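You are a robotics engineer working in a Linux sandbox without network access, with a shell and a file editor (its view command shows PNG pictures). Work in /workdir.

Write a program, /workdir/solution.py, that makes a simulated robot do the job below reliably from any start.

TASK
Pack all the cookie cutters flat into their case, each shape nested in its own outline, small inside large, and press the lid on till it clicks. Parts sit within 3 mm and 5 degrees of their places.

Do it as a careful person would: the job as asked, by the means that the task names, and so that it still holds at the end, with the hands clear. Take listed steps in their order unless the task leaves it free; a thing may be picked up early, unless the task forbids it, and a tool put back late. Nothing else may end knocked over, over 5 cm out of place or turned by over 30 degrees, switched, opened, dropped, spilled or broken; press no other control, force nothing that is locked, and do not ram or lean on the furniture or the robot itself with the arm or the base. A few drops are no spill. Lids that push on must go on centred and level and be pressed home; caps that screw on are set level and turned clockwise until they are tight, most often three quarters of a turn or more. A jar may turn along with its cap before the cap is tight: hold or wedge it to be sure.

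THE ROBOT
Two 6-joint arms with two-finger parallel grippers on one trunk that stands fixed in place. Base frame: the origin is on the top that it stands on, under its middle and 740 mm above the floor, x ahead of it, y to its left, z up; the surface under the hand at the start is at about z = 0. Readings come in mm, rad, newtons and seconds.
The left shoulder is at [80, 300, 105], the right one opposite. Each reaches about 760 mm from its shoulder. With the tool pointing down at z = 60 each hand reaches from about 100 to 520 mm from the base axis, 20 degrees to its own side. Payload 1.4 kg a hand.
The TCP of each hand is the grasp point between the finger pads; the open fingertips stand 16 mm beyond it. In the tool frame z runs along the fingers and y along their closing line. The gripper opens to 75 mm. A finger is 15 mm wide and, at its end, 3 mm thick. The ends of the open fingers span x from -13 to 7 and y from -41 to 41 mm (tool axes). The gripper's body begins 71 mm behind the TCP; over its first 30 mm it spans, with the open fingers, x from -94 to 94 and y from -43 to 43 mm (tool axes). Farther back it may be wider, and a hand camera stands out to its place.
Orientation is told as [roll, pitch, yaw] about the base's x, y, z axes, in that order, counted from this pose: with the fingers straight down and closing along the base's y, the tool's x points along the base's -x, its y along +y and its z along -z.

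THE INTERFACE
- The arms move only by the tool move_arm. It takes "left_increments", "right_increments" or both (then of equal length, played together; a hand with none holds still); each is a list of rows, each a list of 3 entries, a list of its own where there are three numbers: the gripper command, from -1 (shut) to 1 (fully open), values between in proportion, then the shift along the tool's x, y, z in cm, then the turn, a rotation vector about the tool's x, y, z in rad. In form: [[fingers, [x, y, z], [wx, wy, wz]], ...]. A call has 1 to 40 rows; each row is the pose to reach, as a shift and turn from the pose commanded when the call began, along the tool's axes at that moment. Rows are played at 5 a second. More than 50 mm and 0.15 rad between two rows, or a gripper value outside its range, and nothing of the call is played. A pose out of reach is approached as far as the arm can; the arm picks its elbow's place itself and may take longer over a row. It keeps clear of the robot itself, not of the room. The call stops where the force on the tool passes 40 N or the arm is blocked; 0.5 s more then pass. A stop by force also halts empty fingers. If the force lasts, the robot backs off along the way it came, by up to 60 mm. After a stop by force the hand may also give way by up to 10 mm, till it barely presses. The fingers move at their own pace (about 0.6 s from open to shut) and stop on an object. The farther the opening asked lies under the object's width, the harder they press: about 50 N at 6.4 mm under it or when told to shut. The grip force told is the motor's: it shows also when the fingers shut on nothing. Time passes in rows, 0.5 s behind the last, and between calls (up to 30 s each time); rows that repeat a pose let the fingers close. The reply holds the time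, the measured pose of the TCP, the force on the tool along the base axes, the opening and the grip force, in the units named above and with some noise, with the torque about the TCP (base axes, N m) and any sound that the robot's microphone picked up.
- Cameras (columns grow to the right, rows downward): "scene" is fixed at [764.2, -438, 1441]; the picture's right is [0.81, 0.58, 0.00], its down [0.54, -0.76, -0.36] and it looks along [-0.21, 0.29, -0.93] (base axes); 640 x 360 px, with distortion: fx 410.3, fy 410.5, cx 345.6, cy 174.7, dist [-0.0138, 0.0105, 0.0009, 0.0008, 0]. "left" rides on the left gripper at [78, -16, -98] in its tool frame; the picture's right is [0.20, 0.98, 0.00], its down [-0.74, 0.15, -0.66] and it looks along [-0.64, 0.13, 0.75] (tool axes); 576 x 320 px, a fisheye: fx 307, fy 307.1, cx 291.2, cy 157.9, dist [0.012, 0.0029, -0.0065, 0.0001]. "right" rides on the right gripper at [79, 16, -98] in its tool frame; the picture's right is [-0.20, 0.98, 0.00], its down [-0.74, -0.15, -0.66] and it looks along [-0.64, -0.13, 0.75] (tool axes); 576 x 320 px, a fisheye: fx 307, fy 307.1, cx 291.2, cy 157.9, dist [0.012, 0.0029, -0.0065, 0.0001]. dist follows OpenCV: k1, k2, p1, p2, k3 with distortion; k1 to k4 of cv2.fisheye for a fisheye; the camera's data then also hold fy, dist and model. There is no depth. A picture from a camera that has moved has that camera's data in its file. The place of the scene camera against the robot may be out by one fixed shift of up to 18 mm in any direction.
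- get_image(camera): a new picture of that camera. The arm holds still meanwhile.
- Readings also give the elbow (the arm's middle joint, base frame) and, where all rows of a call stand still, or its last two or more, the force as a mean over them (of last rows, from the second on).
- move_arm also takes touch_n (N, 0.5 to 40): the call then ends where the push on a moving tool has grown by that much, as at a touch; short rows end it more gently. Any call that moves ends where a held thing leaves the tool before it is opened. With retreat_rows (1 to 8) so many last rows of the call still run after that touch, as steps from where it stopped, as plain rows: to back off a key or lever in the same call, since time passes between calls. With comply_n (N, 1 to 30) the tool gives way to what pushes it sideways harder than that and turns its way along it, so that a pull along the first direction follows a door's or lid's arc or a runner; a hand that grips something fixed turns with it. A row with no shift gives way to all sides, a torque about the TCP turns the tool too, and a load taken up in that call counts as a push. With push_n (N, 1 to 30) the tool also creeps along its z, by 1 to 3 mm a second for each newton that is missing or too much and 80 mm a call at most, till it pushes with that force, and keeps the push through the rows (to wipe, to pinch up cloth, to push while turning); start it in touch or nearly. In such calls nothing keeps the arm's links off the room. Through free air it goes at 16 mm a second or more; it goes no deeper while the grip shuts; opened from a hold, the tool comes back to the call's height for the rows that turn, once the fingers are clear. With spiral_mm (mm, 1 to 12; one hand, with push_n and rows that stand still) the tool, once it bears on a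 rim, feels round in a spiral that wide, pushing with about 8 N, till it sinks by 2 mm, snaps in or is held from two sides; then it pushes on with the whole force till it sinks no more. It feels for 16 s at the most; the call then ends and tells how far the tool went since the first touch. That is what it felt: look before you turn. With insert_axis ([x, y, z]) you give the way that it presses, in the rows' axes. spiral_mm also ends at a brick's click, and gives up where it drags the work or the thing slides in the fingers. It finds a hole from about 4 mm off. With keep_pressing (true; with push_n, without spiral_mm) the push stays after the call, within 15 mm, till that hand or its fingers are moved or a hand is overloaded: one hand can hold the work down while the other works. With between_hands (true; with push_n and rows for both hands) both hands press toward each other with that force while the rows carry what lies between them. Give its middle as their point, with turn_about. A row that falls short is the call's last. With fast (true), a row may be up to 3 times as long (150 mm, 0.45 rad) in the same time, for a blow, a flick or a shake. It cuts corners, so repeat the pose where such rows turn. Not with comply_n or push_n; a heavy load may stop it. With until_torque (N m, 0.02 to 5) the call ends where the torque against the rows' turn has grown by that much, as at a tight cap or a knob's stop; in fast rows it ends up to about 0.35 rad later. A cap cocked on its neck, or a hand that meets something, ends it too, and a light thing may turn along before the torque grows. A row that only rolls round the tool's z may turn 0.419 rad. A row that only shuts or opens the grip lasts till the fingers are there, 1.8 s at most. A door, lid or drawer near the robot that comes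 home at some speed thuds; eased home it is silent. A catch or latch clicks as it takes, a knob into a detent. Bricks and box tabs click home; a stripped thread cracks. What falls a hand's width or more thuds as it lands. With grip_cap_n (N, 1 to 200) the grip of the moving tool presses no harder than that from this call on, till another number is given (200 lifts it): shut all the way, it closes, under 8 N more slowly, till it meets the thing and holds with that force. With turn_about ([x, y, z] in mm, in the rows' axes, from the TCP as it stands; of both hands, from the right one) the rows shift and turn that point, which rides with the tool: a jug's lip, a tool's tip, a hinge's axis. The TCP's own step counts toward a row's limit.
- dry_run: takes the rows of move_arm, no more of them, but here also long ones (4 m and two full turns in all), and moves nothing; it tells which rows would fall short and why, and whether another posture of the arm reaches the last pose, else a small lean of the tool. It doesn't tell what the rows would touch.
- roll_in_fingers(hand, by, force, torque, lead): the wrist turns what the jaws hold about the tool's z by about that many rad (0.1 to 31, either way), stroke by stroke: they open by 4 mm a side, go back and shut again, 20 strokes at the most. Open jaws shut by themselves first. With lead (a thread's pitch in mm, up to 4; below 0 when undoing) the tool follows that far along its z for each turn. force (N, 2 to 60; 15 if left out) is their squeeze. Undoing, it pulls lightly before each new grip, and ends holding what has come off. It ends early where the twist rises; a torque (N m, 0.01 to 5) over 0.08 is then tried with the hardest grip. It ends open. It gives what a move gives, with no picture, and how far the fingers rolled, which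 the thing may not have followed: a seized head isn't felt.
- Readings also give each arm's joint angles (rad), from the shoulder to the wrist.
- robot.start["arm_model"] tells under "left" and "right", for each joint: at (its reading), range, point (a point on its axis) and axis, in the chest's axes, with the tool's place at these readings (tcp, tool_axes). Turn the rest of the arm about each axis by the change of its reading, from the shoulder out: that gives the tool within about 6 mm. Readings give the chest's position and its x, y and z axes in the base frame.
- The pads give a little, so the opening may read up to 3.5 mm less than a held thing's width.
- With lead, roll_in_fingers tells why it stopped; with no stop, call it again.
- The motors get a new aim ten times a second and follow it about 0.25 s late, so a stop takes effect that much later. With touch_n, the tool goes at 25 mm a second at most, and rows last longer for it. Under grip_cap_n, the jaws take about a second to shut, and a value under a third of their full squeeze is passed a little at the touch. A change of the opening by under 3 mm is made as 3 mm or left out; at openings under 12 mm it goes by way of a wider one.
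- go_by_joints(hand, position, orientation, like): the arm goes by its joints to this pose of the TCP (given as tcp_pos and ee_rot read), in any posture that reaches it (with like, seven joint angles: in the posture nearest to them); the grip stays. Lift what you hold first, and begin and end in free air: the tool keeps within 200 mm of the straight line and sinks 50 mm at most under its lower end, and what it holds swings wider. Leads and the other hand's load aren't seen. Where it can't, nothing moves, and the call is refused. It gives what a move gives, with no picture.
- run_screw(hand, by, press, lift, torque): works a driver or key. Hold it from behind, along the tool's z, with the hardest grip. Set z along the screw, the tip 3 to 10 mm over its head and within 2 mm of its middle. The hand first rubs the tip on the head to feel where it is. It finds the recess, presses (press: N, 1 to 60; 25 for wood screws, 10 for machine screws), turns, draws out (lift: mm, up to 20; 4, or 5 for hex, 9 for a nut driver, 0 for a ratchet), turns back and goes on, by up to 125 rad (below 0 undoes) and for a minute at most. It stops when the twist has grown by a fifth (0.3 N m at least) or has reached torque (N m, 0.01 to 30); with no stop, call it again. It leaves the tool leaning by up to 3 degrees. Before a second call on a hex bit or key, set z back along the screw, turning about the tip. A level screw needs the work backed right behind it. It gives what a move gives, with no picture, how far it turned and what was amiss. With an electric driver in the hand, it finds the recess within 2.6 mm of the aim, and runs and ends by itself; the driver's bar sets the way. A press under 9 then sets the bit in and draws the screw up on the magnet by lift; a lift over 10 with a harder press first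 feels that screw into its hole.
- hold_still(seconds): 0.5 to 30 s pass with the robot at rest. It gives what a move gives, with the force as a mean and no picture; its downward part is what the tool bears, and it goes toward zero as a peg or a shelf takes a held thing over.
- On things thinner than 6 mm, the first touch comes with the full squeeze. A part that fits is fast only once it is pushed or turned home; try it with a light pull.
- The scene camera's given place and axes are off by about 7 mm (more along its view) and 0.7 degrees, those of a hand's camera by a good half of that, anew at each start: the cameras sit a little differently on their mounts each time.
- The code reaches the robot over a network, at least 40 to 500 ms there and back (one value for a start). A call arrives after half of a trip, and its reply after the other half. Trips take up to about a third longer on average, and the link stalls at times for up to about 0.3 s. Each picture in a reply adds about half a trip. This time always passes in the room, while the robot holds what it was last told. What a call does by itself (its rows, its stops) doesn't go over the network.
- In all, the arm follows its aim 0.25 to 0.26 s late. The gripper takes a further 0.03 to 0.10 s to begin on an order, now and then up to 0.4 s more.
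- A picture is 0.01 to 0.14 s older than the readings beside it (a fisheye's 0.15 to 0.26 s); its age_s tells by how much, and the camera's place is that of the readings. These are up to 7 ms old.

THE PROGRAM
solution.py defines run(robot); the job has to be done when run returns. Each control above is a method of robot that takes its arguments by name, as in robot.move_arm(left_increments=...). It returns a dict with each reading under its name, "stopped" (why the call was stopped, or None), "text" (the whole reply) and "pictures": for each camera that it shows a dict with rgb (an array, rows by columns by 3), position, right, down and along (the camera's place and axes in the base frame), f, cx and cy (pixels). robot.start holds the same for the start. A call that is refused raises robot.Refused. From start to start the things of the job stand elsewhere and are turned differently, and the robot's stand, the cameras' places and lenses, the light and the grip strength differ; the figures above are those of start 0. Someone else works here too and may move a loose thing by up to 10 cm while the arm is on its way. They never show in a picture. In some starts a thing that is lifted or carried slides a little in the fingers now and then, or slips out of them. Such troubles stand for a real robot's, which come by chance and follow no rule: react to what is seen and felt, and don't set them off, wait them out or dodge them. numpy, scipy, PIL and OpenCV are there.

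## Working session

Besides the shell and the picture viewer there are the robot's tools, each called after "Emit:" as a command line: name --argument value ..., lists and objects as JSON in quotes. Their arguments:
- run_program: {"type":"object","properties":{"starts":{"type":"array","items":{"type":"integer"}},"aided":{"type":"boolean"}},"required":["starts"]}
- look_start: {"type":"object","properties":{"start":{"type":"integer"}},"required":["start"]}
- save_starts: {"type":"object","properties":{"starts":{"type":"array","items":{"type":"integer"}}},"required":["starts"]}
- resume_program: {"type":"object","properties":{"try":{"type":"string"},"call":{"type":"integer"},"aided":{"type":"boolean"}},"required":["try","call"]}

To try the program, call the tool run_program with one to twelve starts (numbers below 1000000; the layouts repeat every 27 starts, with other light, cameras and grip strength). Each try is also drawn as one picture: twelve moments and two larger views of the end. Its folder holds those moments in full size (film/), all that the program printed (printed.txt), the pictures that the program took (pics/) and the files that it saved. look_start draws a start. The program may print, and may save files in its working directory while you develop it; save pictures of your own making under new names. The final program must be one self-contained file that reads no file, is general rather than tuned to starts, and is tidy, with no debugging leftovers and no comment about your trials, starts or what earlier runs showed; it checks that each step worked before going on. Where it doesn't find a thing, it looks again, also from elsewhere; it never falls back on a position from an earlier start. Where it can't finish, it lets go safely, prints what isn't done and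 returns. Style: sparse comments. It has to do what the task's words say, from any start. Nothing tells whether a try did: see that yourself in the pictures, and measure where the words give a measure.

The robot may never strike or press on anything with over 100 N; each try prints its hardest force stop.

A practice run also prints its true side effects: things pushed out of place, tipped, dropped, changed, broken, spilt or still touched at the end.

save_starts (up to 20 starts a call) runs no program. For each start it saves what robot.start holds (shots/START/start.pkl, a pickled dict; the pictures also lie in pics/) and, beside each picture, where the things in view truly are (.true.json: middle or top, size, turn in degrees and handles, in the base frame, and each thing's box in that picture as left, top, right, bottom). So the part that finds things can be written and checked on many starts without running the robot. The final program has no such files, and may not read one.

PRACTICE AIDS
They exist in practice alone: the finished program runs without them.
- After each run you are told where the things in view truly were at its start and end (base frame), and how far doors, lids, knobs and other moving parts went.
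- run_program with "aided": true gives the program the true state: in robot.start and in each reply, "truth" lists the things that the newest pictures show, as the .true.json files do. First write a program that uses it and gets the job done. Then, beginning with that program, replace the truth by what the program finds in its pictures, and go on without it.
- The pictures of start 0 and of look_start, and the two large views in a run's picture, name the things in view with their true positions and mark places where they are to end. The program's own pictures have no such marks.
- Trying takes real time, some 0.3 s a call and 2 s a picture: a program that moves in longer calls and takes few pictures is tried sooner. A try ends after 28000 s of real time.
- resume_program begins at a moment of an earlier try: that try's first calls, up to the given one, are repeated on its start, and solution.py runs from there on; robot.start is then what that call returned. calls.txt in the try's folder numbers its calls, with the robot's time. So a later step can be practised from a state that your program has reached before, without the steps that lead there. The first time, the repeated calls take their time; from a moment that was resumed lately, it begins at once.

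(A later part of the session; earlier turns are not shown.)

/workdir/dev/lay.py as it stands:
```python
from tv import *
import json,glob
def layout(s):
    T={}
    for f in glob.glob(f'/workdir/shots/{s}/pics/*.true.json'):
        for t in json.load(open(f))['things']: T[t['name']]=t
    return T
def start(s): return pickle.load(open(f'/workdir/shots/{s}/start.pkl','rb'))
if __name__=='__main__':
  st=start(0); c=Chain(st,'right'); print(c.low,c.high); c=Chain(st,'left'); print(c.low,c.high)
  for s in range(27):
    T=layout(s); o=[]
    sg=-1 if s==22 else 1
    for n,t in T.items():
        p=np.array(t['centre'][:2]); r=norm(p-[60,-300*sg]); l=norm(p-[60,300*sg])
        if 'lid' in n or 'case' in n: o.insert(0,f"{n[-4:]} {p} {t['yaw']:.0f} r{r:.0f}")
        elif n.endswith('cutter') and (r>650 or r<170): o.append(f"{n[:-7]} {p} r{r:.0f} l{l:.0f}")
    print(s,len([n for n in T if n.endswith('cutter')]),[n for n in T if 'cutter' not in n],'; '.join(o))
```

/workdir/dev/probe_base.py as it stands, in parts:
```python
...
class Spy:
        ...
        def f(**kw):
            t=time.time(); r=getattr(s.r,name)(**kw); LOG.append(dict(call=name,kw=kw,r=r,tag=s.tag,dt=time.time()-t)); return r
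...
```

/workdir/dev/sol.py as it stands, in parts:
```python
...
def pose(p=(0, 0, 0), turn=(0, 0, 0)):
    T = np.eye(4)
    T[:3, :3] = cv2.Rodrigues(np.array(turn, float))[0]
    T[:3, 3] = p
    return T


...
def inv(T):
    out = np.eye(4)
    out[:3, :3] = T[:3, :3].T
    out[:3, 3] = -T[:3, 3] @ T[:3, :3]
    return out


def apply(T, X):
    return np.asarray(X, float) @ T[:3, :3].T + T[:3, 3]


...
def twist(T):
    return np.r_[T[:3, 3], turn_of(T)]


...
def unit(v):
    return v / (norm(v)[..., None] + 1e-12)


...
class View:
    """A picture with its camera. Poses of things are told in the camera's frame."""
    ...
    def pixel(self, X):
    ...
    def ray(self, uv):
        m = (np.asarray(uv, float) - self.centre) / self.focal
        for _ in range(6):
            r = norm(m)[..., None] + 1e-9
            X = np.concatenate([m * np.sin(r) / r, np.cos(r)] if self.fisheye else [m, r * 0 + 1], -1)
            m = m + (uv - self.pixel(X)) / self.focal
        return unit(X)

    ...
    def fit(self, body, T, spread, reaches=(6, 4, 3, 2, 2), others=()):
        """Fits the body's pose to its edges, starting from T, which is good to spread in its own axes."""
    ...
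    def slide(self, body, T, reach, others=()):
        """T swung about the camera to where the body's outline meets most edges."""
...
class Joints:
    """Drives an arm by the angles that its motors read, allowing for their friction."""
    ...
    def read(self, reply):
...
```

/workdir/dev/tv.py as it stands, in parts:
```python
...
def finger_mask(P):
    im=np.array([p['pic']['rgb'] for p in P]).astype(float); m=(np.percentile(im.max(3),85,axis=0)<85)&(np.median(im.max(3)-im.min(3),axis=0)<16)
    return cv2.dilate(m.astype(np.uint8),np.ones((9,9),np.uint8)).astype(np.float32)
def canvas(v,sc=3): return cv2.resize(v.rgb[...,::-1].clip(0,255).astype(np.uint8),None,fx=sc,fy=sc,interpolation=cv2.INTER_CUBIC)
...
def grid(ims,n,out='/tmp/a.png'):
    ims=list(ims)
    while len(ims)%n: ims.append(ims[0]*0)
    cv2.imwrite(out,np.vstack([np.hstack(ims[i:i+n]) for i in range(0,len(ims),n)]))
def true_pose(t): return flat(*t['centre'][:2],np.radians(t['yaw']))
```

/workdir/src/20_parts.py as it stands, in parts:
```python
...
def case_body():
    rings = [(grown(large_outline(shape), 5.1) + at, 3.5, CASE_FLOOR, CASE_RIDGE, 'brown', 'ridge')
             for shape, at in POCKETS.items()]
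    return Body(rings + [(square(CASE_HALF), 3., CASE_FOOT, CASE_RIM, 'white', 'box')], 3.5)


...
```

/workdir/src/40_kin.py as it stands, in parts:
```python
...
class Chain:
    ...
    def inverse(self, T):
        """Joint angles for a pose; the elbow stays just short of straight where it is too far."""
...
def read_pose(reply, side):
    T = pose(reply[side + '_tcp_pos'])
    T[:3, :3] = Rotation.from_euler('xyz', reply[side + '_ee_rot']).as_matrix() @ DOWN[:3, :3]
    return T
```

View /tmp/a.png

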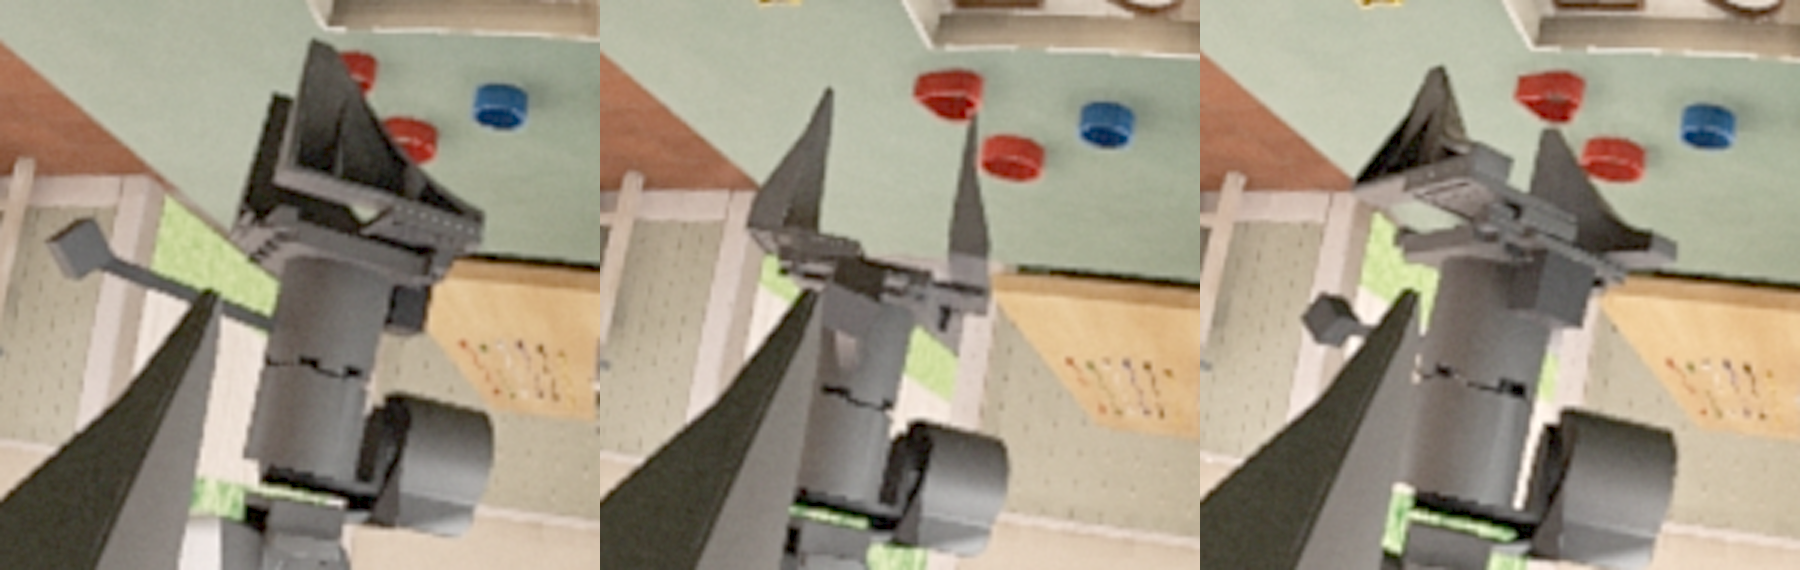

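```bash
cd /workdir/dev; cat >> tv.py <<'EOF'
def load(run):
    st,L=pickle.load(open(f'/workdir/runs/{run}/log.pkl','rb')); return st,L
def shots(L,tag=None):
    last=None; out=[]
    for e in L:
        if e['call']=='get_image':
            if tag is None or e['tag'].startswith(tag): out.append(dict(pic=e['r']['pictures'][e['kw']['camera']],cam=e['kw']['camera'],last=last,tag=e['tag'],truth=e['r'].get('truth')))
        elif 'right_tcp_pos' in e['r']: last=e['r']
    return out
class Dummy:
    def __init__(s,st): s.start=st
EOF
cat > t6.py <<'EOF'
from tv import *
st,L=load('008_start0')
print(L[2]['r']['text'][-330:]); print({k:v for k,v in L[2]['r'].items() if 'left' not in k and k not in('text','truth')})
S=shots(L,'lash'); a=Joints(Dummy(st),'right'); b=case_body()
fm=finger_mask(S+shots(L,'fingers')[:1]*10)
C=true_pose([t for t in st['truth'] if t['name'].startswith('cookie')][0])
for s in S:
    a.read(s['last']); v=View(s['pic']); v.blocked=fm
    T=v.slide(b,inv(v.told)@C,50); f=v.fit(b,T,[15,15,15,.1,.1,.1],(8,8,6,4,3,2,2))
    M=inv(read_pose(s['last'],'right'))@v.told
    qt=a.chain.inverse(C@inv(f.place)@inv(M))
    print(s['tag'],round(f.share,2),f.count,a.q*1000,(qt-a.q)*1000)
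EOF
python3 t6.py
```

```text
0.7, -271.0, 343.1]
right hand out of reach, approached as far as the arm can: row 2 (row 2: joint 4 at its end (1 is at the shoulder); short by 7.0 mm and 0.017 rad)
right joints allow a turn about the tool's z of: [2.094, -2.094]
chest position: [-0.1, 0.0, 105.0]
chest axes: [[1.0, 0.0, 0.0], [0.0, 1.0, 0.0], [0.0, 0.0, 1.0]]
{'stopped': None, 'time_s': 2.7, 'right_tcp_pos': [388.0, -225.7, 145.2], 'right_ee_rot': [0.01, 0.01, 0.213], 'right_force': [-0.5, 0.5, -2.6], 'right_wrist_torque': [0.05, -0.05, 0.02], 'right_finger_gap': 75.0, 'right_grasp_force': 0.0, 'right_joint angles': [0.216, 0.447, 0.0, 1.197, 1.508, 1.559, 0.005], 'right_elbow': [190.7, -271.0, 343.1], 'right hand out of reach, approached as far as the arm can': 'row 2 (row 2: joint 4 at its end (1 is at the shoulder); short by 7.0 mm and 0.017 rad)', "right joints allow a turn about the tool's z of": [2.094, -2.094], 'chest position': [-0.1, 0.0, 105.0], 'chest axes': [[1.0, 0.0, 0.0], [0.0, 1.0, 0.0], [0.0, 0.0, 1.0]], 'pictures': {}}
lash0 0.52 102 [ -83.78  742.13 1186.76 1191.38   63.04   -1.88] [  58.26 -188.75  224.02 -157.84  162.04  125.02]
lash0 0.51 101 [ -84.05  740.65 1188.76 1189.49   64.49   -2.03] [  56.35 -179.76  211.27 -148.54  156.4   120.97]
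lash0 0.5 99 [ -88.33  741.61 1187.05 1190.23   53.91    0.31] [  54.45 -176.65  208.27 -149.26  148.16  116.22]
lash0 0.66 135 [-113.22  739.62 1189.42 1189.62    3.43    6.13] [-12.21 -92.29 121.1  -92.19  -7.27  14.7 ]
lash0 0.67 138 [-107.79  741.4  1186.34 1193.49    3.47    7.1 ] [-17.15 -96.28 126.54 -97.11  -5.35  18.44]
lash0 0.67 136 [ -99.95  742.07 1182.47 1195.33   17.42    6.96] [-19.05 -93.12 122.92 -93.81  -6.57  17.6 ]
lash3 0.66 135 [ -98.96  740.86 1183.56 1199.35   19.07    7.4 ] [-19.32 -91.17 121.16 -96.99  -6.98  17.33]
lash3 0.66 135 [ -98.81  741.84 1181.93 1199.01   19.1     5.09] [ -17.07  -96.97  128.87 -103.     -2.78   19.82]
lash3 0.67 136 [ -98.51  740.34 1183.36 1193.87   20.39    6.84] [-17.07 -96.67 128.88 -99.4   -4.3   18.57]
lash3 0.66 133 [ -91.64  740.76 1183.14 1175.67   14.26    5.48] [-18.9  -93.24 125.17 -91.88  -5.94  17.77]
lash3 0.64 130 [ -90.96  740.77 1183.19 1174.43   12.2     5.02] [ -15.19  -98.86  132.75 -101.87   -1.46   19.98]
lash3 0.67 136 [ -90.68  740.65 1183.75 1176.6    12.27    6.37] [-16.97 -93.9  124.16 -96.02  -5.69  16.87]
lash4 0.67 133 [ -87.25  740.14 1184.99 1176.1    29.34    8.88] [ -13.77  -96.99  128.8  -102.43   -5.31   22.49]
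lash4 0.65 129 [ -86.88  740.14 1184.93 1176.07   26.31    9.66] [-17.28 -91.05 120.91 -94.64  -7.24  16.95]
lash4 0.65 129 [ -87.11  740.17 1184.82 1175.97   24.3     8.94] [-17.61 -90.89 120.6  -94.19  -6.27  17.8 ]
lash4 0.66 131 [ -86.99  740.04 1184.68 1175.99   22.26    8.99] [-17.63 -91.65 121.62 -93.91  -3.52  17.77]
lash4 0.64 127 [ -87.58  738.72 1186.67 1174.21   21.45    8.74] [-15.92 -94.04 125.59 -98.65  -1.57  19.01]
lash4 0.66 131 [ -87.57  738.8  1186.88 1174.78   22.8     8.73] [-17.65 -89.82 119.39 -93.45  -5.33  17.38]
lash5 0.64 127 [ -88.62  739.39 1185.96 1181.08   27.96   44.79] [ -16.39  -95.29  126.81 -100.1    -4.83   15.91]
lash5 0.65 128 [ -89.01  740.14 1184.8  1181.96   27.94   41.98] [ -16.58  -94.26  127.15 -100.27   -6.27   19.85]
lash5 0.66 130 [ -89.13  740.18 1184.76 1179.79   24.18   27.94] [ -17.36  -95.85  129.25 -101.63   -5.12   20.46]
lash5 0.66 134 [ -88.92  740.16 1184.8  1174.64   14.07   -7.34] [-18.19 -91.98 123.63 -98.86  -7.11  18.71]
lash5 0.66 134 [ -88.54  740.21 1185.18 1173.31   14.66   -7.18] [-17.13 -91.32 121.93 -96.78  -4.84  17.66]
lash5 0.66 134 [ -88.45  739.67 1186.13 1175.48   19.31   13.47] [-16.85 -92.86 121.9  -94.97  -5.65  16.14]
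lash1 0.65 128 [ -88.88  757.98 1168.21 1183.05    9.87   12.05] [ -17.08  -94.93  127.52 -101.61   -6.06   18.21]
lash1 0.65 128 [ -88.71  756.93 1169.32 1181.9     9.82   12.13] [ -17.2   -94.23  126.64 -100.51   -6.04   18.13]
lash1 0.65 129 [ -88.75  753.03 1175.2  1176.01   10.2    12.11] [-16.62 -92.15 122.68 -95.57  -4.62  19.24]
lash1 0.67 139 [ -88.65  724.8  1196.99 1167.56    7.24   12.15] [-16.57 -83.69 109.26 -89.15  -7.24  13.11]
lash1 0.67 139 [ -88.62  725.02 1197.41 1166.13    7.23   12.16] [-16.84 -83.26 108.22 -87.23  -7.86  12.77]
lash1 0.69 142 [ -88.45  726.54 1195.7  1167.34    7.18   12.24] [-16.4  -87.36 113.23 -91.28  -6.35  13.55]
lash2 0.66 136 [ -88.6   725.55 1201.2  1164.37    6.51   12.17] [-17.03 -88.53 112.42 -92.38  -7.54  13.57]
lash2 0.66 136 [ -88.75  726.22 1199.33 1165.93    6.56   12.11] [-17.14 -89.24 115.52 -96.    -7.75  13.39]
lash2 0.66 135 [ -88.95  725.45 1200.42 1163.76    6.56   12.4 ] [-17.4  -87.2  112.41 -91.92  -8.45  13.52]
lash2 0.67 142 [ -88.63  727.81 1184.78 1176.19    3.52   12.55] [-14.49 -88.06 113.67 -88.84  -3.61  16.23]
lash2 0.68 146 [ -88.53  727.23 1186.27 1176.33    2.48   12.2 ] [-14.97 -86.52 110.11 -87.34  -4.51  15.64]
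lash2 0.68 145 [ -88.46  725.95 1188.6  1174.72    2.83   12.24] [-14.65 -87.28 111.11 -88.98  -3.24  16.05]
```

```bash
cd /workdir/dev; cat > t7.py <<'EOF'
from tv import *
st,L=load('008_start0'); S=shots(L,'fingers')
ims=[]
for k in (0,3):
    v=View(S[k]['pic']); im=canvas(v,4); im=(255*(im/255.)**.5).astype(np.uint8)
    for x in range(100,540,20): cv2.line(im,(x*4+2,380),(x*4+2,1280),(255,255,0) if x%100==0 else (160,160,100),1); cv2.putText(im,str(x),(x*4,400),0,.5,(0,0,0),1)
    for y in range(100,320,20): cv2.line(im,(400,y*4+2),(2160,y*4+2),(255,255,0) if y%100==0 else (160,160,100),1); cv2.putText(im,str(y),(402,y*4),0,.5,(0,0,0),1)
    ims.append(im[380:,400:2100])
grid(ims,1)
print(twist(inv(read_pose(S[0]['last'],'right'))@v.told))
EOF
python3 t7.py
```

```text
[ 78.57  18.26 -97.04  -0.52  -0.64   1.69]
```

View /tmp/a.png

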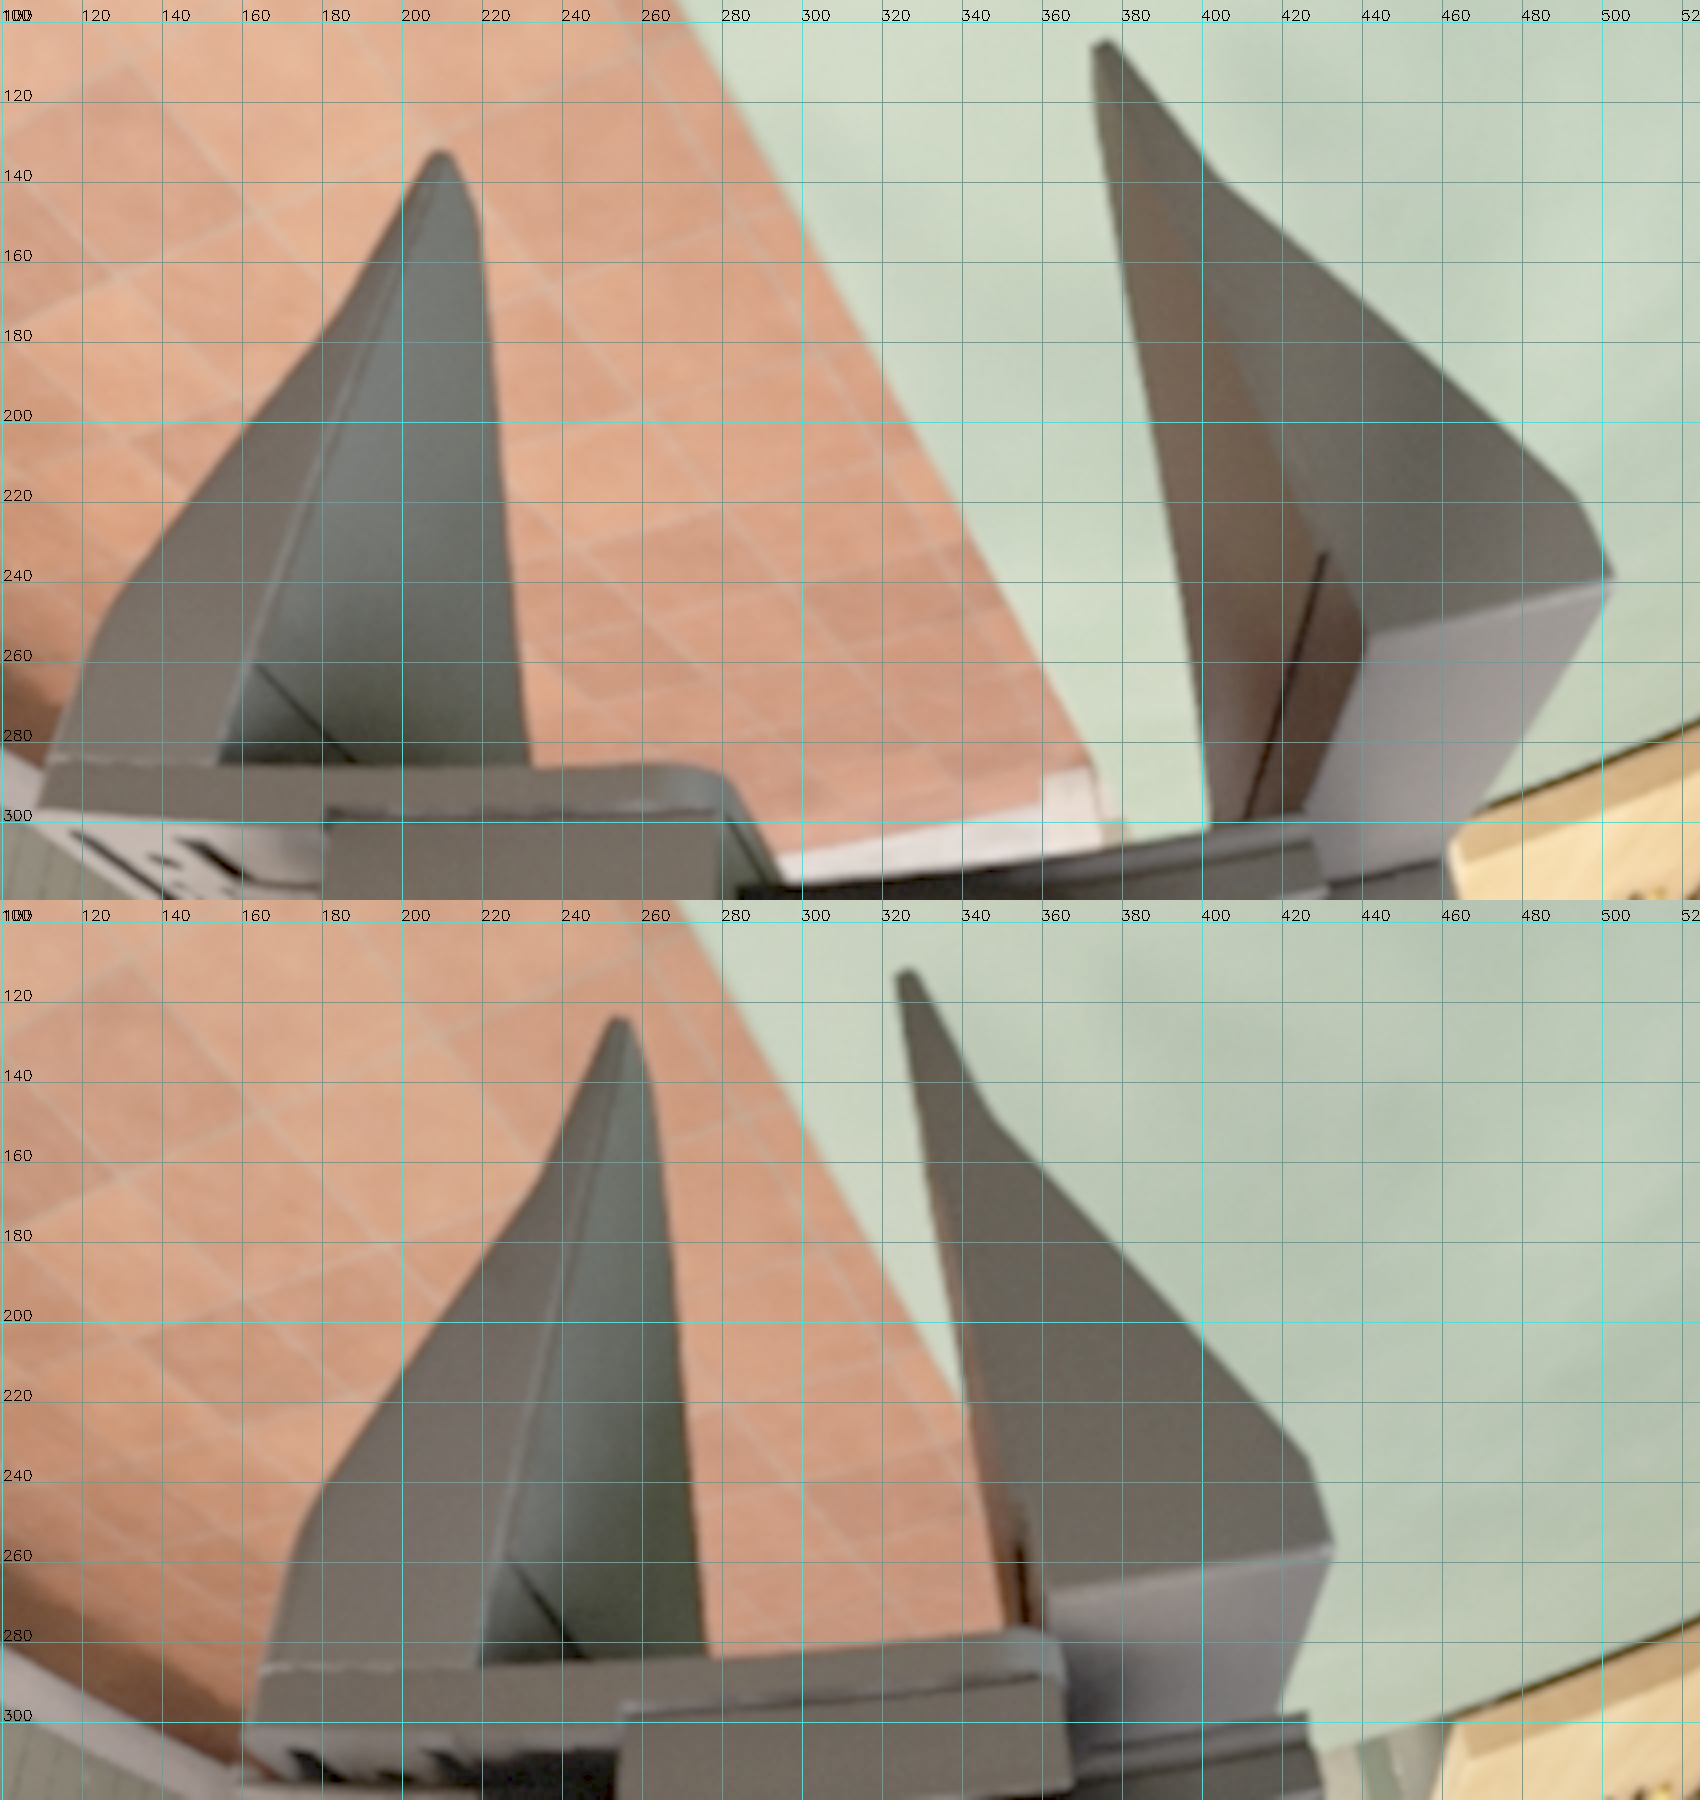

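```bash
cd /workdir/dev; cat > t8.py <<'EOF'
from tv import *
from scipy.optimize import least_squares
st,L=load('008_start0'); S=shots(L,'fingers'); v=View(S[0]['pic']); M=inv(read_pose(S[0]['last'],'right'))@v.told
obs={'tin':[(1,75,372.3,105.5),(1,30,323,113),(-1,75,212,132),(-1,30,256.5,124)],
'tout':[(1,75,377.5,104.3),(1,30,328,111.5),(-1,75,207,132.5),(-1,30,252,124)],
'tfar':[(-1,75,219,150),(-1,30,262,139),(1,75,373,122)],
'kink':[(1,75,404,139),(1,30,348,149),(-1,75,185,173),(-1,30,234,166)],
'sh':[(1,75,493,218),(1,30,427,234),(-1,75,126,247),(-1,30,175,251)],
'base':[(1,75,503,239),(1,30,433,256)],'basein':[(1,75,441,253),(1,30,361,268)]}
K=list(obs); far=[(1,75,402,300),(1,30,350,276),(-1,75,232,286),(-1,30,277,283)]
def res(x):
    C=inv(M@pose(x[:3],x[3:6]/1e3)); r=[x[:3]/4,x[3:6]/7]; P=x[6:].reshape(-1,3)
    for k,p in zip(K,P):
        for s,g,u,w in obs[k]: r.append(v.pixel(apply(C,[p[0],s*(p[1]+g/2),p[2]]))-[u,w])
    r.append([P[0,1]*3,(P[0,2]-16)*3,(P[2,2]-16)*3,P[2,1]*3,(P[1,2]-16)*3,P[6,1]*3])
    return np.concatenate(r)
so=least_squares(res,np.r_[np.zeros(6),np.tile([0,3,0],len(K))]); print(so.x[:6]); print(dict(zip(K,so.x[6:].reshape(-1,3).round(1)))); print(so.fun)
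C=M@pose(so.x[:3],so.x[3:6]/1e3); print(C[:3,3])
for s,g,u,w in far:
    d=C[:3,:3]@v.ray(np.array([u,w])); print(C[:3,3]+d*(s*g/2-C[1,3])/d[1])
EOF
python3 t8.py
```

```text
[ -3.28   0.26   0.74  -0.05  14.57 -16.08]
{'tin': array([ 4.9, -0.2, 16. ]), 'tout': array([ 5.2,  1.9, 15.9]), 'tfar': array([-4.7, -0.2, 16. ]), 'kink': array([ 4.5,  6.6, -9.8]), 'sh': array([ -1.7,  27. , -45.1]), 'base': array([  4.5,  24. , -58.4]), 'basein': array([  9.7,   2.2, -61. ])}
[-0.82  0.06  0.18 -0.01  2.08 -2.3   1.87  0.8   0.76  0.21 -0.38 -0.89  1.64 -0.74  1.37  0.74  0.49  0.37  0.15 -1.22  1.34 -0.6  -0.87 -3.14  1.09  0.89  1.69  1.94  2.06  1.95 -0.11  0.02 -0.48
 -1.19  1.8  -1.37 -3.92 -2.62  0.15 -6.04 -1.36  7.66 -0.77  3.14  0.12  0.47 -0.09 -0.45  0.92  0.48 -5.7   0.05 -0.72  0.02  0.15 -0.58 -0.17  6.64]
[ 78.68  13.88 -97.04]
[-45.74  37.5  -50.66]
[ 35.66  15.   -75.83]
[-47.24 -37.5  -35.36]
[-43.61 -15.   -36.7 ]
```

```bash
cd /workdir/dev; cat > t9.py <<'EOF'
from tv import *
from scipy.optimize import least_squares
from scipy import ndimage
st,L=load('008_start0'); S=shots(L,'fingers')[:5]; V=[View(s['pic']) for s in S]; M=inv(read_pose(S[0]['last'],'right'))@V[0].told
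G=[75,60,45,30,15]
def contour(v):
    g=cv2.resize(v.rgb.max(2),None,fx=4,fy=4,interpolation=cv2.INTER_CUBIC); m=(g<108).astype(np.uint8)
    c=np.vstack(cv2.findContours(m,cv2.RETR_LIST,cv2.CHAIN_APPROX_NONE)[0])[:,0]; c=(c+.5)/4-.5
    return c[(c[:,1]>90)&(c[:,1]<262)&(c[:,0]>110)&(c[:,0]<510)][::5]
C=[contour(v) for v in V]
def hulls(x,v,g):
    Cm=inv(M@pose(x[:3],x[3:6]/1e3)); sec=x[7:].reshape(-1,4); out=[]
    for s in (-1,1):
        P=np.array([[[a,s*(g/2+x[6]+t),z] for a in (x0,x1) for t in (0,th)] for z,x0,x1,th in sec])
        for a,b in zip(P,P[1:]):
            uv=v.pixel(apply(Cm,np.vstack([a+(b-a)*k for k in (0,.5,1)]))); out.append(uv[cv2.convexHull(uv.astype(np.float32),returnPoints=False)[:,0]])
    return out
def sd(H,p):
    d=[]
    for h in H:
        e=np.roll(h,-1,0)-h; n=unit(e)[:,::-1]*[1,-1]; d.append(((p[:,None]-h)*n).sum(2).max(1))
    return np.min(d,0)
x0=np.r_[np.zeros(7),16,-5,5,2,-9,-17,7,7,-46,-50,10,22,-60,-70,10,22]
def res(x): return np.concatenate([sd(hulls(x,v,g),c) for v,g,c in zip(V,G,C)]+[x[:3]/2,x[3:6]/4,[(x[7]-16)*30,x[6]*3],(x-x0)[7:]/10])
so=least_squares(res,x0,loss='soft_l1',f_scale=.5,diff_step=None,x_scale=1); x=so.x; print(x[:7],x[7:].reshape(-1,4),np.median(np.abs(so.fun)),sep='\n')
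ims=[]
for k in (0,3):
    im=canvas(V[k],3)
    for h in hulls(x,V[k],G[k]): cv2.polylines(im,[((h+.5)*3*16-8).astype(np.int32)],True,(255,255,0),1,cv2.LINE_AA,4)
    ims.append(im[270:,300:1600])
grid(ims,1)
EOF
python3 t9.py
```

```text
[-2.8   1.75 -6.03  1.73 11.16 -1.65  1.18]
[[ 16.    -7.8    4.81   2.05]
 [-15.17 -30.63   7.32   6.23]
 [-49.8  -47.63   7.62  20.48]
 [-63.69 -64.22   9.03  23.89]]
0.3834717327116013
```

View /tmp/a.png

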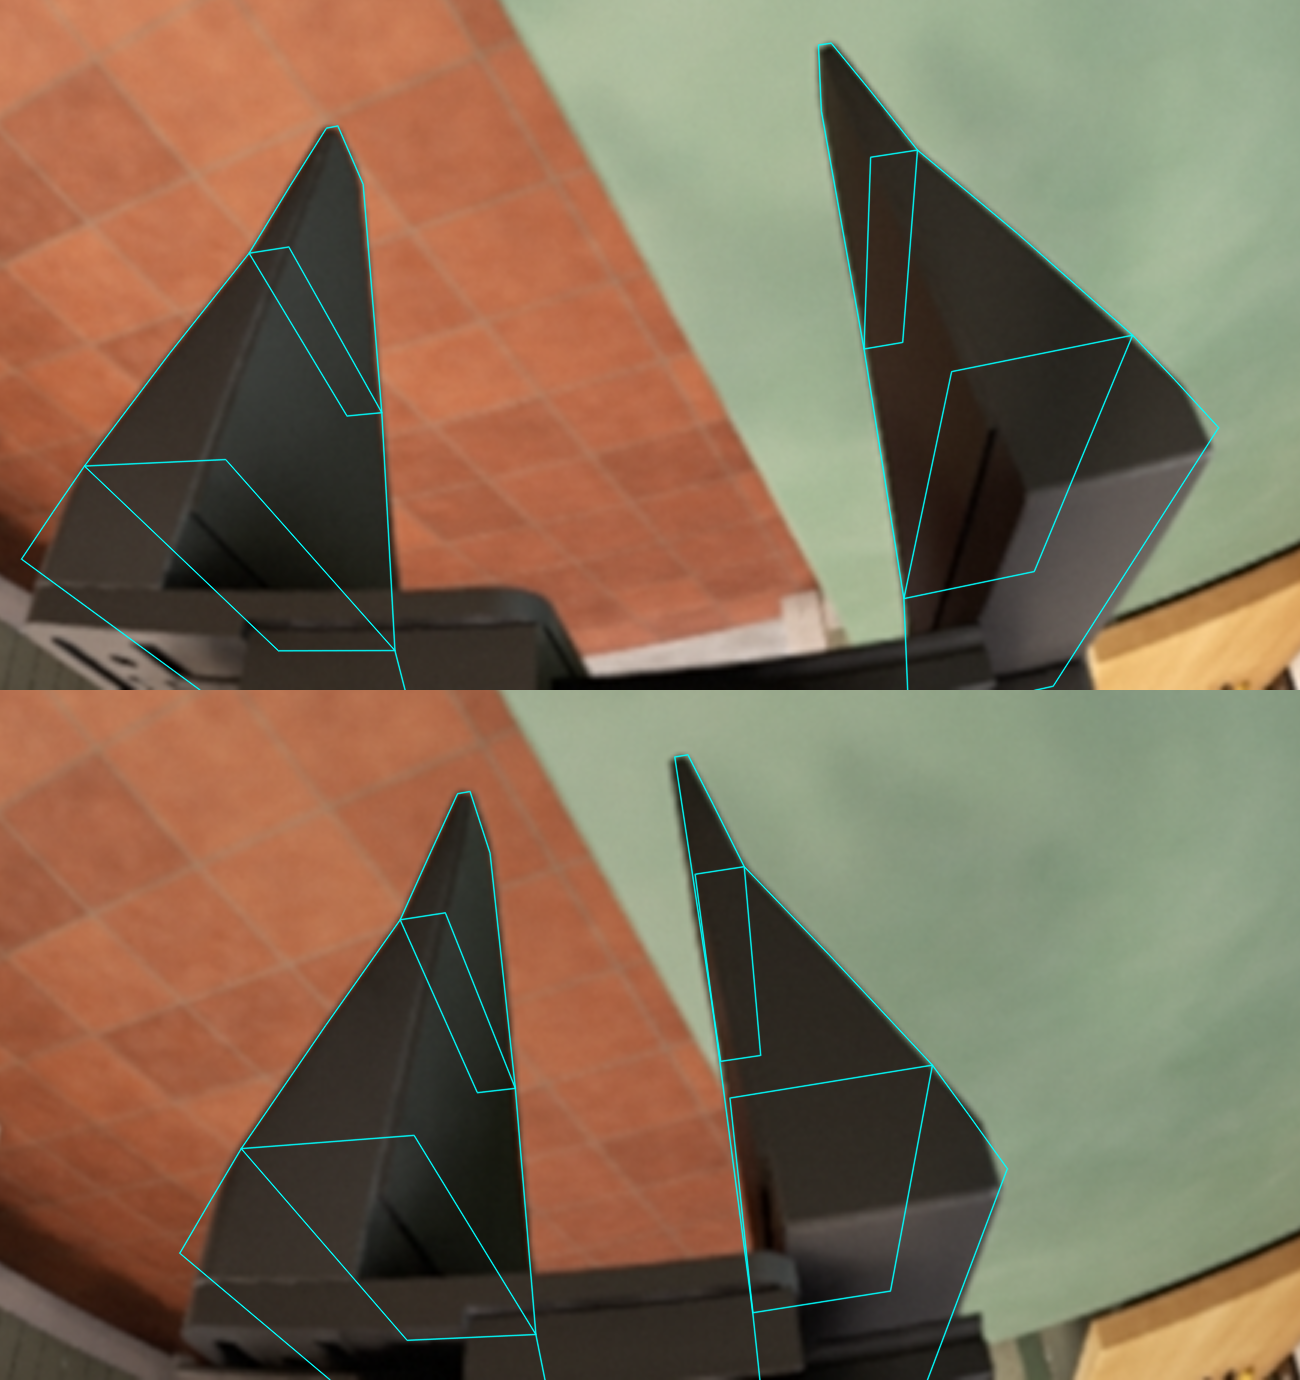

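```bash
cd /workdir/dev; cat > t10.py <<'EOF'
from lay import *
FINGER=np.array([[16,-7.8,4.8,2.05],[-15.2,-30.6,7.3,6.2],[-49.8,-47.6,7.6,20.5],[-63.7,-64,9,24]])
def finger(side,width,off=1.18):
    return np.array([[[x,side*(width/2+off+y),z] for x in (x0,x1) for y in (0,t)] for z,x0,x1,t in FINGER])
def paint(v,solids,origin=(0,0),size=None,zoom=1):
    im=np.zeros(np.array(size if size is not None else v.size)[::-1]*zoom,np.uint8)
    for X in solids:
        uv=((v.pixel(X)-origin+.5)*zoom-.5)*16
        cv2.fillConvexPoly(im,cv2.convexHull(uv.round().astype(np.int32)),1,cv2.LINE_8,4)
    return im
def tips(v,M,width):
    out=[]
    for side in (-1,1):
        F=apply(inv(M),finger(side,width)); tip=v.pixel(F[0].mean(0)); o=(tip-[20,16]).astype(int)
        t=cv2.resize(paint(v,[np.vstack(F[:2]),np.vstack(F[1:3])],o,(40,44),8).astype(np.float32),(40,44),interpolation=cv2.INTER_AREA)
        R=22; w=v.rgb[o[1]-R:o[1]+44+R,o[0]-R:o[0]+40+R].max(2); w=np.minimum(w,np.percentile(w,50))
        s=cv2.matchTemplate(-w,cv2.GaussianBlur(t,(0,0),.8),cv2.TM_CCOEFF_NORMED); s=cv2.resize(s,None,fx=10,fy=10,interpolation=cv2.INTER_CUBIC)
        _,q,_,p=cv2.minMaxLoc(s); out.append((finger(side,width)[0].mean(0),tip+(np.array(p)+.5)/10-.5-R,q))
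    return out
from scipy.optimize import least_squares
E={'left':[],'right':[]}
for s in range(27):
    st=start(s); line=''
    for h in E:
        v=View(st['pictures'][h]); M0=inv(read_pose(st,h))@v.told; M=M0
        for it in range(2):
            T=tips(v,M,st[h+'_finger_gap'])
            f=lambda x:np.r_[np.concatenate([v.pixel(apply(inv(pose(x[:3])@M0@pose(turn=x[3:]/1e3)),p))-uv for p,uv,q in T])/.3,x[:3]/4,x[3:]/5]
            so=least_squares(f,np.zeros(6)); x=so.x; M=pose(x[:3])@M0@pose(turn=x[3:]/1e3)
        line+=f" {h} {x} q {T[0][2]:.2f} {T[1][2]:.2f} told {M0[:3,3]}"
        if min(T[0][2],T[1][2])>.9: E[h].append(np.r_[x,M[:3,3],M0[:3,3]])
    print(s,line)
for h in E: print(len(E[h]),np.mean(E[h],0),np.std(E[h],0),sep='\n')
EOF
python3 t10.py | cut -c1-220
```

```text
0  left [ 1.34 -2.01 -2.06 -0.08 -0.44  0.98] q 0.98 0.99 told [ 78.73 -16.65 -98.15] right [ 3.26 -0.43 -4.33 -1.08  0.63 -9.04] q 1.00 0.90 told [ 78.08  16.84 -97.21]
1  left [ 2.4   0.4  -6.23 -0.43  0.33  0.15] q 0.99 0.98 told [ 78.38 -15.92 -98.35] right [-0.99  0.58  2.94  1.29 -0.68  8.82] q 0.99 0.81 told [ 78.55  15.49 -97.49]
2  left [ 6.1   0.62 -6.14  0.11  0.53  0.96] q 0.99 0.99 told [ 78.31 -16.64 -98.02] right [-6.75 -0.45  4.9  -1.33  1.29 -7.01] q 0.99 0.85 told [ 79.4   16.62 -97.45]
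3  left [-1.86 -3.12  0.5  -0.08 -0.77 -0.57] q 0.98 0.98 told [ 78.25 -16.47 -98.05] right [-3.52 -5.62  2.29 -0.66 -0.93 -1.29] q 0.99 0.86 told [ 79.38  16.53 -97.42]
4  left [ 2.77 -0.62 -0.53 -0.   -0.32  3.55] q 0.99 0.98 told [ 78.67 -16.8  -98.19] right [ 1.08 -1.87 -2.83  0.59 -1.41  7.24] q 0.99 0.99 told [ 78.57  17.16 -97.73]
5  left [-2.02 -1.01 -8.14 -2.7  -1.97 11.81] q 0.93 0.99 told [ 79.56 -16.28 -97.63] right [-0.26  1.44 -5.7   0.46 -1.24 10.24] q 0.99 0.99 told [ 77.75  16.39 -97.47]
6  left [  3.84  -4.78 -22.69   5.85  13.09 -74.89] q 0.70 0.98 told [ 78.86 -16.69 -98.17] right [ 1.73  0.39 -0.32  1.59 -1.16 11.  ] q 1.00 0.98 told [ 78.78  16.94 -97.46]
7  left [-6.91 -1.63  3.2  -0.56 -0.68 -1.31] q 0.98 0.99 told [ 78.82 -16.22 -98.08] right [ 0.15 -0.66  1.58  0.01  0.05 -1.67] q 0.99 0.99 told [ 77.91  15.76 -97.62]
8  left [-3.25  4.7  -5.86 -1.54  0.94  0.44] q 1.00 0.98 told [ 78.03 -16.75 -97.97] right [ 1.93 -2.62 -2.09  0.16 -0.93  1.67] q 0.86 0.97 told [ 79.14  16.68 -97.27]
9  left [-0.84 -2.68  0.12 -0.5  -1.15  3.98] q 0.99 0.99 told [ 78.8  -16.64 -98.31] right [ 1.8  -2.44 -2.99 -0.12 -0.77  0.43] q 0.99 0.95 told [ 78.32  16.9  -97.53]
10  left [-8.22 -0.21  4.51 -0.97 -0.81  1.33] q 0.98 0.96 told [ 79.26 -16.09 -97.98] right [ 3.14  1.46 -4.19  0.16 -0.06  0.99] q 0.98 0.90 told [ 77.98  16.14 -97.51]
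11  left [-2.24  3.28 -0.11  0.09  1.3  -5.25] q 0.99 0.99 told [ 78.99 -15.84 -98.33] right [ 1.07  3.21 -6.45 -0.24  0.15  2.63] q 0.99 0.87 told [ 77.68  16.25 -97.4 ]
12  left [ 0.18  1.31 -6.5  -1.    0.27  1.22] q 0.99 0.99 told [ 78.34 -16.27 -98.12] right [-3.43  1.33  2.47  0.06  0.29  2.33] q 1.00 0.83 told [ 79.16  16.62 -97.56]
13  left [ 10.06  -3.56 -14.92   0.37   0.63  -3.82] q 0.99 0.99 told [ 74.17 -15.31 -93.17] right [-2.59  4.93  1.67  0.81  0.51  7.21] q 0.99 0.99 told [ 79.53  16.16 -97.48]
14  left [-0.62  3.16 -2.25 -0.6   0.65  0.72] q 0.99 0.99 told [ 79.14 -16.55 -98.25] right [ 4.45  4.36 -1.57  1.82 -0.2   9.13] q 1.00 0.99 told [ 78.11  16.95 -97.33]
15  left [-1.52  3.02 -1.29 -1.12 -0.02  5.02] q 0.99 1.00 told [ 78.12 -16.63 -98.31] right [ -0.07  -4.64  -2.12  -1.77   0.18 -11.29] q 0.99 0.87 told [ 79.37  16.57 -97.3 ]
16  left [-3.85  1.81  1.31 -0.98 -0.28  3.56] q 0.99 0.99 told [ 78.96 -16.19 -98.2 ] right [ 3.31 -0.58 -0.9   0.18 -0.12 -2.14] q 0.97 1.00 told [ 77.86  15.67 -97.67]
17  left [-2.51 -0.38  4.65 -0.26 -0.75  3.81] q 0.99 0.99 told [ 79.08 -16.31 -98.37] right [ 0.75 -3.97  3.29 -0.42 -0.24 -6.85] q 1.00 0.92 told [ 77.93  16.79 -97.39]
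18  left [-5.97 -0.98  0.15 -0.6  -0.06 -3.41] q 0.99 0.98 told [ 78.06 -16.5  -98.18] right [-1.3   0.28 -0.58 -1.21  1.05 -7.87] q 0.98 0.97 told [ 79.37  16.23 -97.27]
19  left [-5.02  0.79 -1.28 -0.81  0.25 -2.19] q 0.99 0.99 told [ 78.64 -15.87 -97.99] right [ 2.14 -2.52 -2.48  0.01 -0.79  0.47] q 0.98 0.99 told [ 78.44  15.99 -97.34]
20  left [ 0.49 -0.18 -3.21 -0.15  0.25 -1.55] q 0.99 0.99 told [ 78.8  -16.54 -98.15] right [-0.79  0.66 -2.94  0.69 -1.23 10.37] q 0.98 0.98 told [ 77.84  16.37 -97.6 ]
21  left [-1.92 -0.44  0.46 -0.2  -0.15 -0.53] q 0.99 0.99 told [ 78.35 -15.68 -98.36] right [-5.31  2.68  6.06 -0.26  1.3  -2.12] q 1.00 0.84 told [ 79.32  15.26 -97.15]
22  left [-0.7  -3.03  2.71 -0.4  -1.47  6.28] q 0.92 0.97 told [ 78.66 -15.8  -98.24] right [-2.96  6.15 -1.7   0.3   0.57  7.04] q 0.95 0.97 told [ 78.14  15.49 -97.35]
23  left [ 0.74 -1.47 -4.98 -0.59 -0.3   1.  ] q 0.99 0.98 told [ 78.97 -16.69 -98.52] right [ 3.76  0.3   1.98  0.3   0.3  -5.  ] q 1.00 0.90 told [ 77.84  16.8  -97.39]
24  left [-1.53 -3.04 -0.14  0.18 -0.4  -3.04] q 0.98 1.00 told [ 78.24 -15.87 -98.22] right [ 2.24 -0.12 -4.41  0.46 -0.88  5.54] q 0.98 0.99 told [ 79.14  15.56 -97.54]
25  left [ 1.76 -4.27 -1.4   0.09 -1.    1.53] q 0.92 0.99 told [ 78.33 -16.55 -98.02] right [-5.05  1.8  -3.52 -0.69 -0.15  5.12] q 0.99 0.99 told [ 79.09  16.63 -97.7 ]
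26  left [ 8.72  0.29 -9.29  0.62  1.06 -2.87] q 1.00 0.99 told [ 77.88 -16.34 -97.03] right [ 3.5   4.84 -9.61  0.34 -0.36  7.23] q 0.99 0.99 told [ 78.45  17.09 -97.65]
26
[  -0.55   -0.36   -2.18   -0.47   -0.17    0.84   77.89  -16.64 -100.11   78.44  -16.28  -97.93]
[4.19 2.26 4.46 0.67 0.78 3.57 3.71 2.22 3.88 0.95 0.38 0.99]
18
[  0.81   0.76  -2.31   0.22  -0.32   3.02  79.22  17.15 -99.8   78.41  16.39 -97.49]
[2.5  2.74 2.9  0.76 0.7  6.3  2.34 2.72 2.93 0.55 0.53 0.15]
```

```bash
cd /workdir/dev; cat > t11.py <<'EOF'
from lay import *
ims=[]
for s in range(27):
    st=start(s); v=View(st['pictures']['scene'])
    x,y=np.meshgrid(np.arange(-350,950,4.),np.arange(850,-850,-4.)); X=np.dstack([x,y,x*0+11])
    uv=v.pixel(apply(inv(v.told),X)).astype(np.float32); im=cv2.remap(v.rgb,uv,None,cv2.INTER_LINEAR)[...,::-1].astype(np.uint8).copy()
    cv2.putText(im,str(s),(4,18),0,.6,(255,255,0),2); ims.append(cv2.resize(im,None,fx=.8,fy=.8,interpolation=cv2.INTER_AREA))
grid(ims,7)
EOF
python3 t11.py
```

```text
(no output)
```

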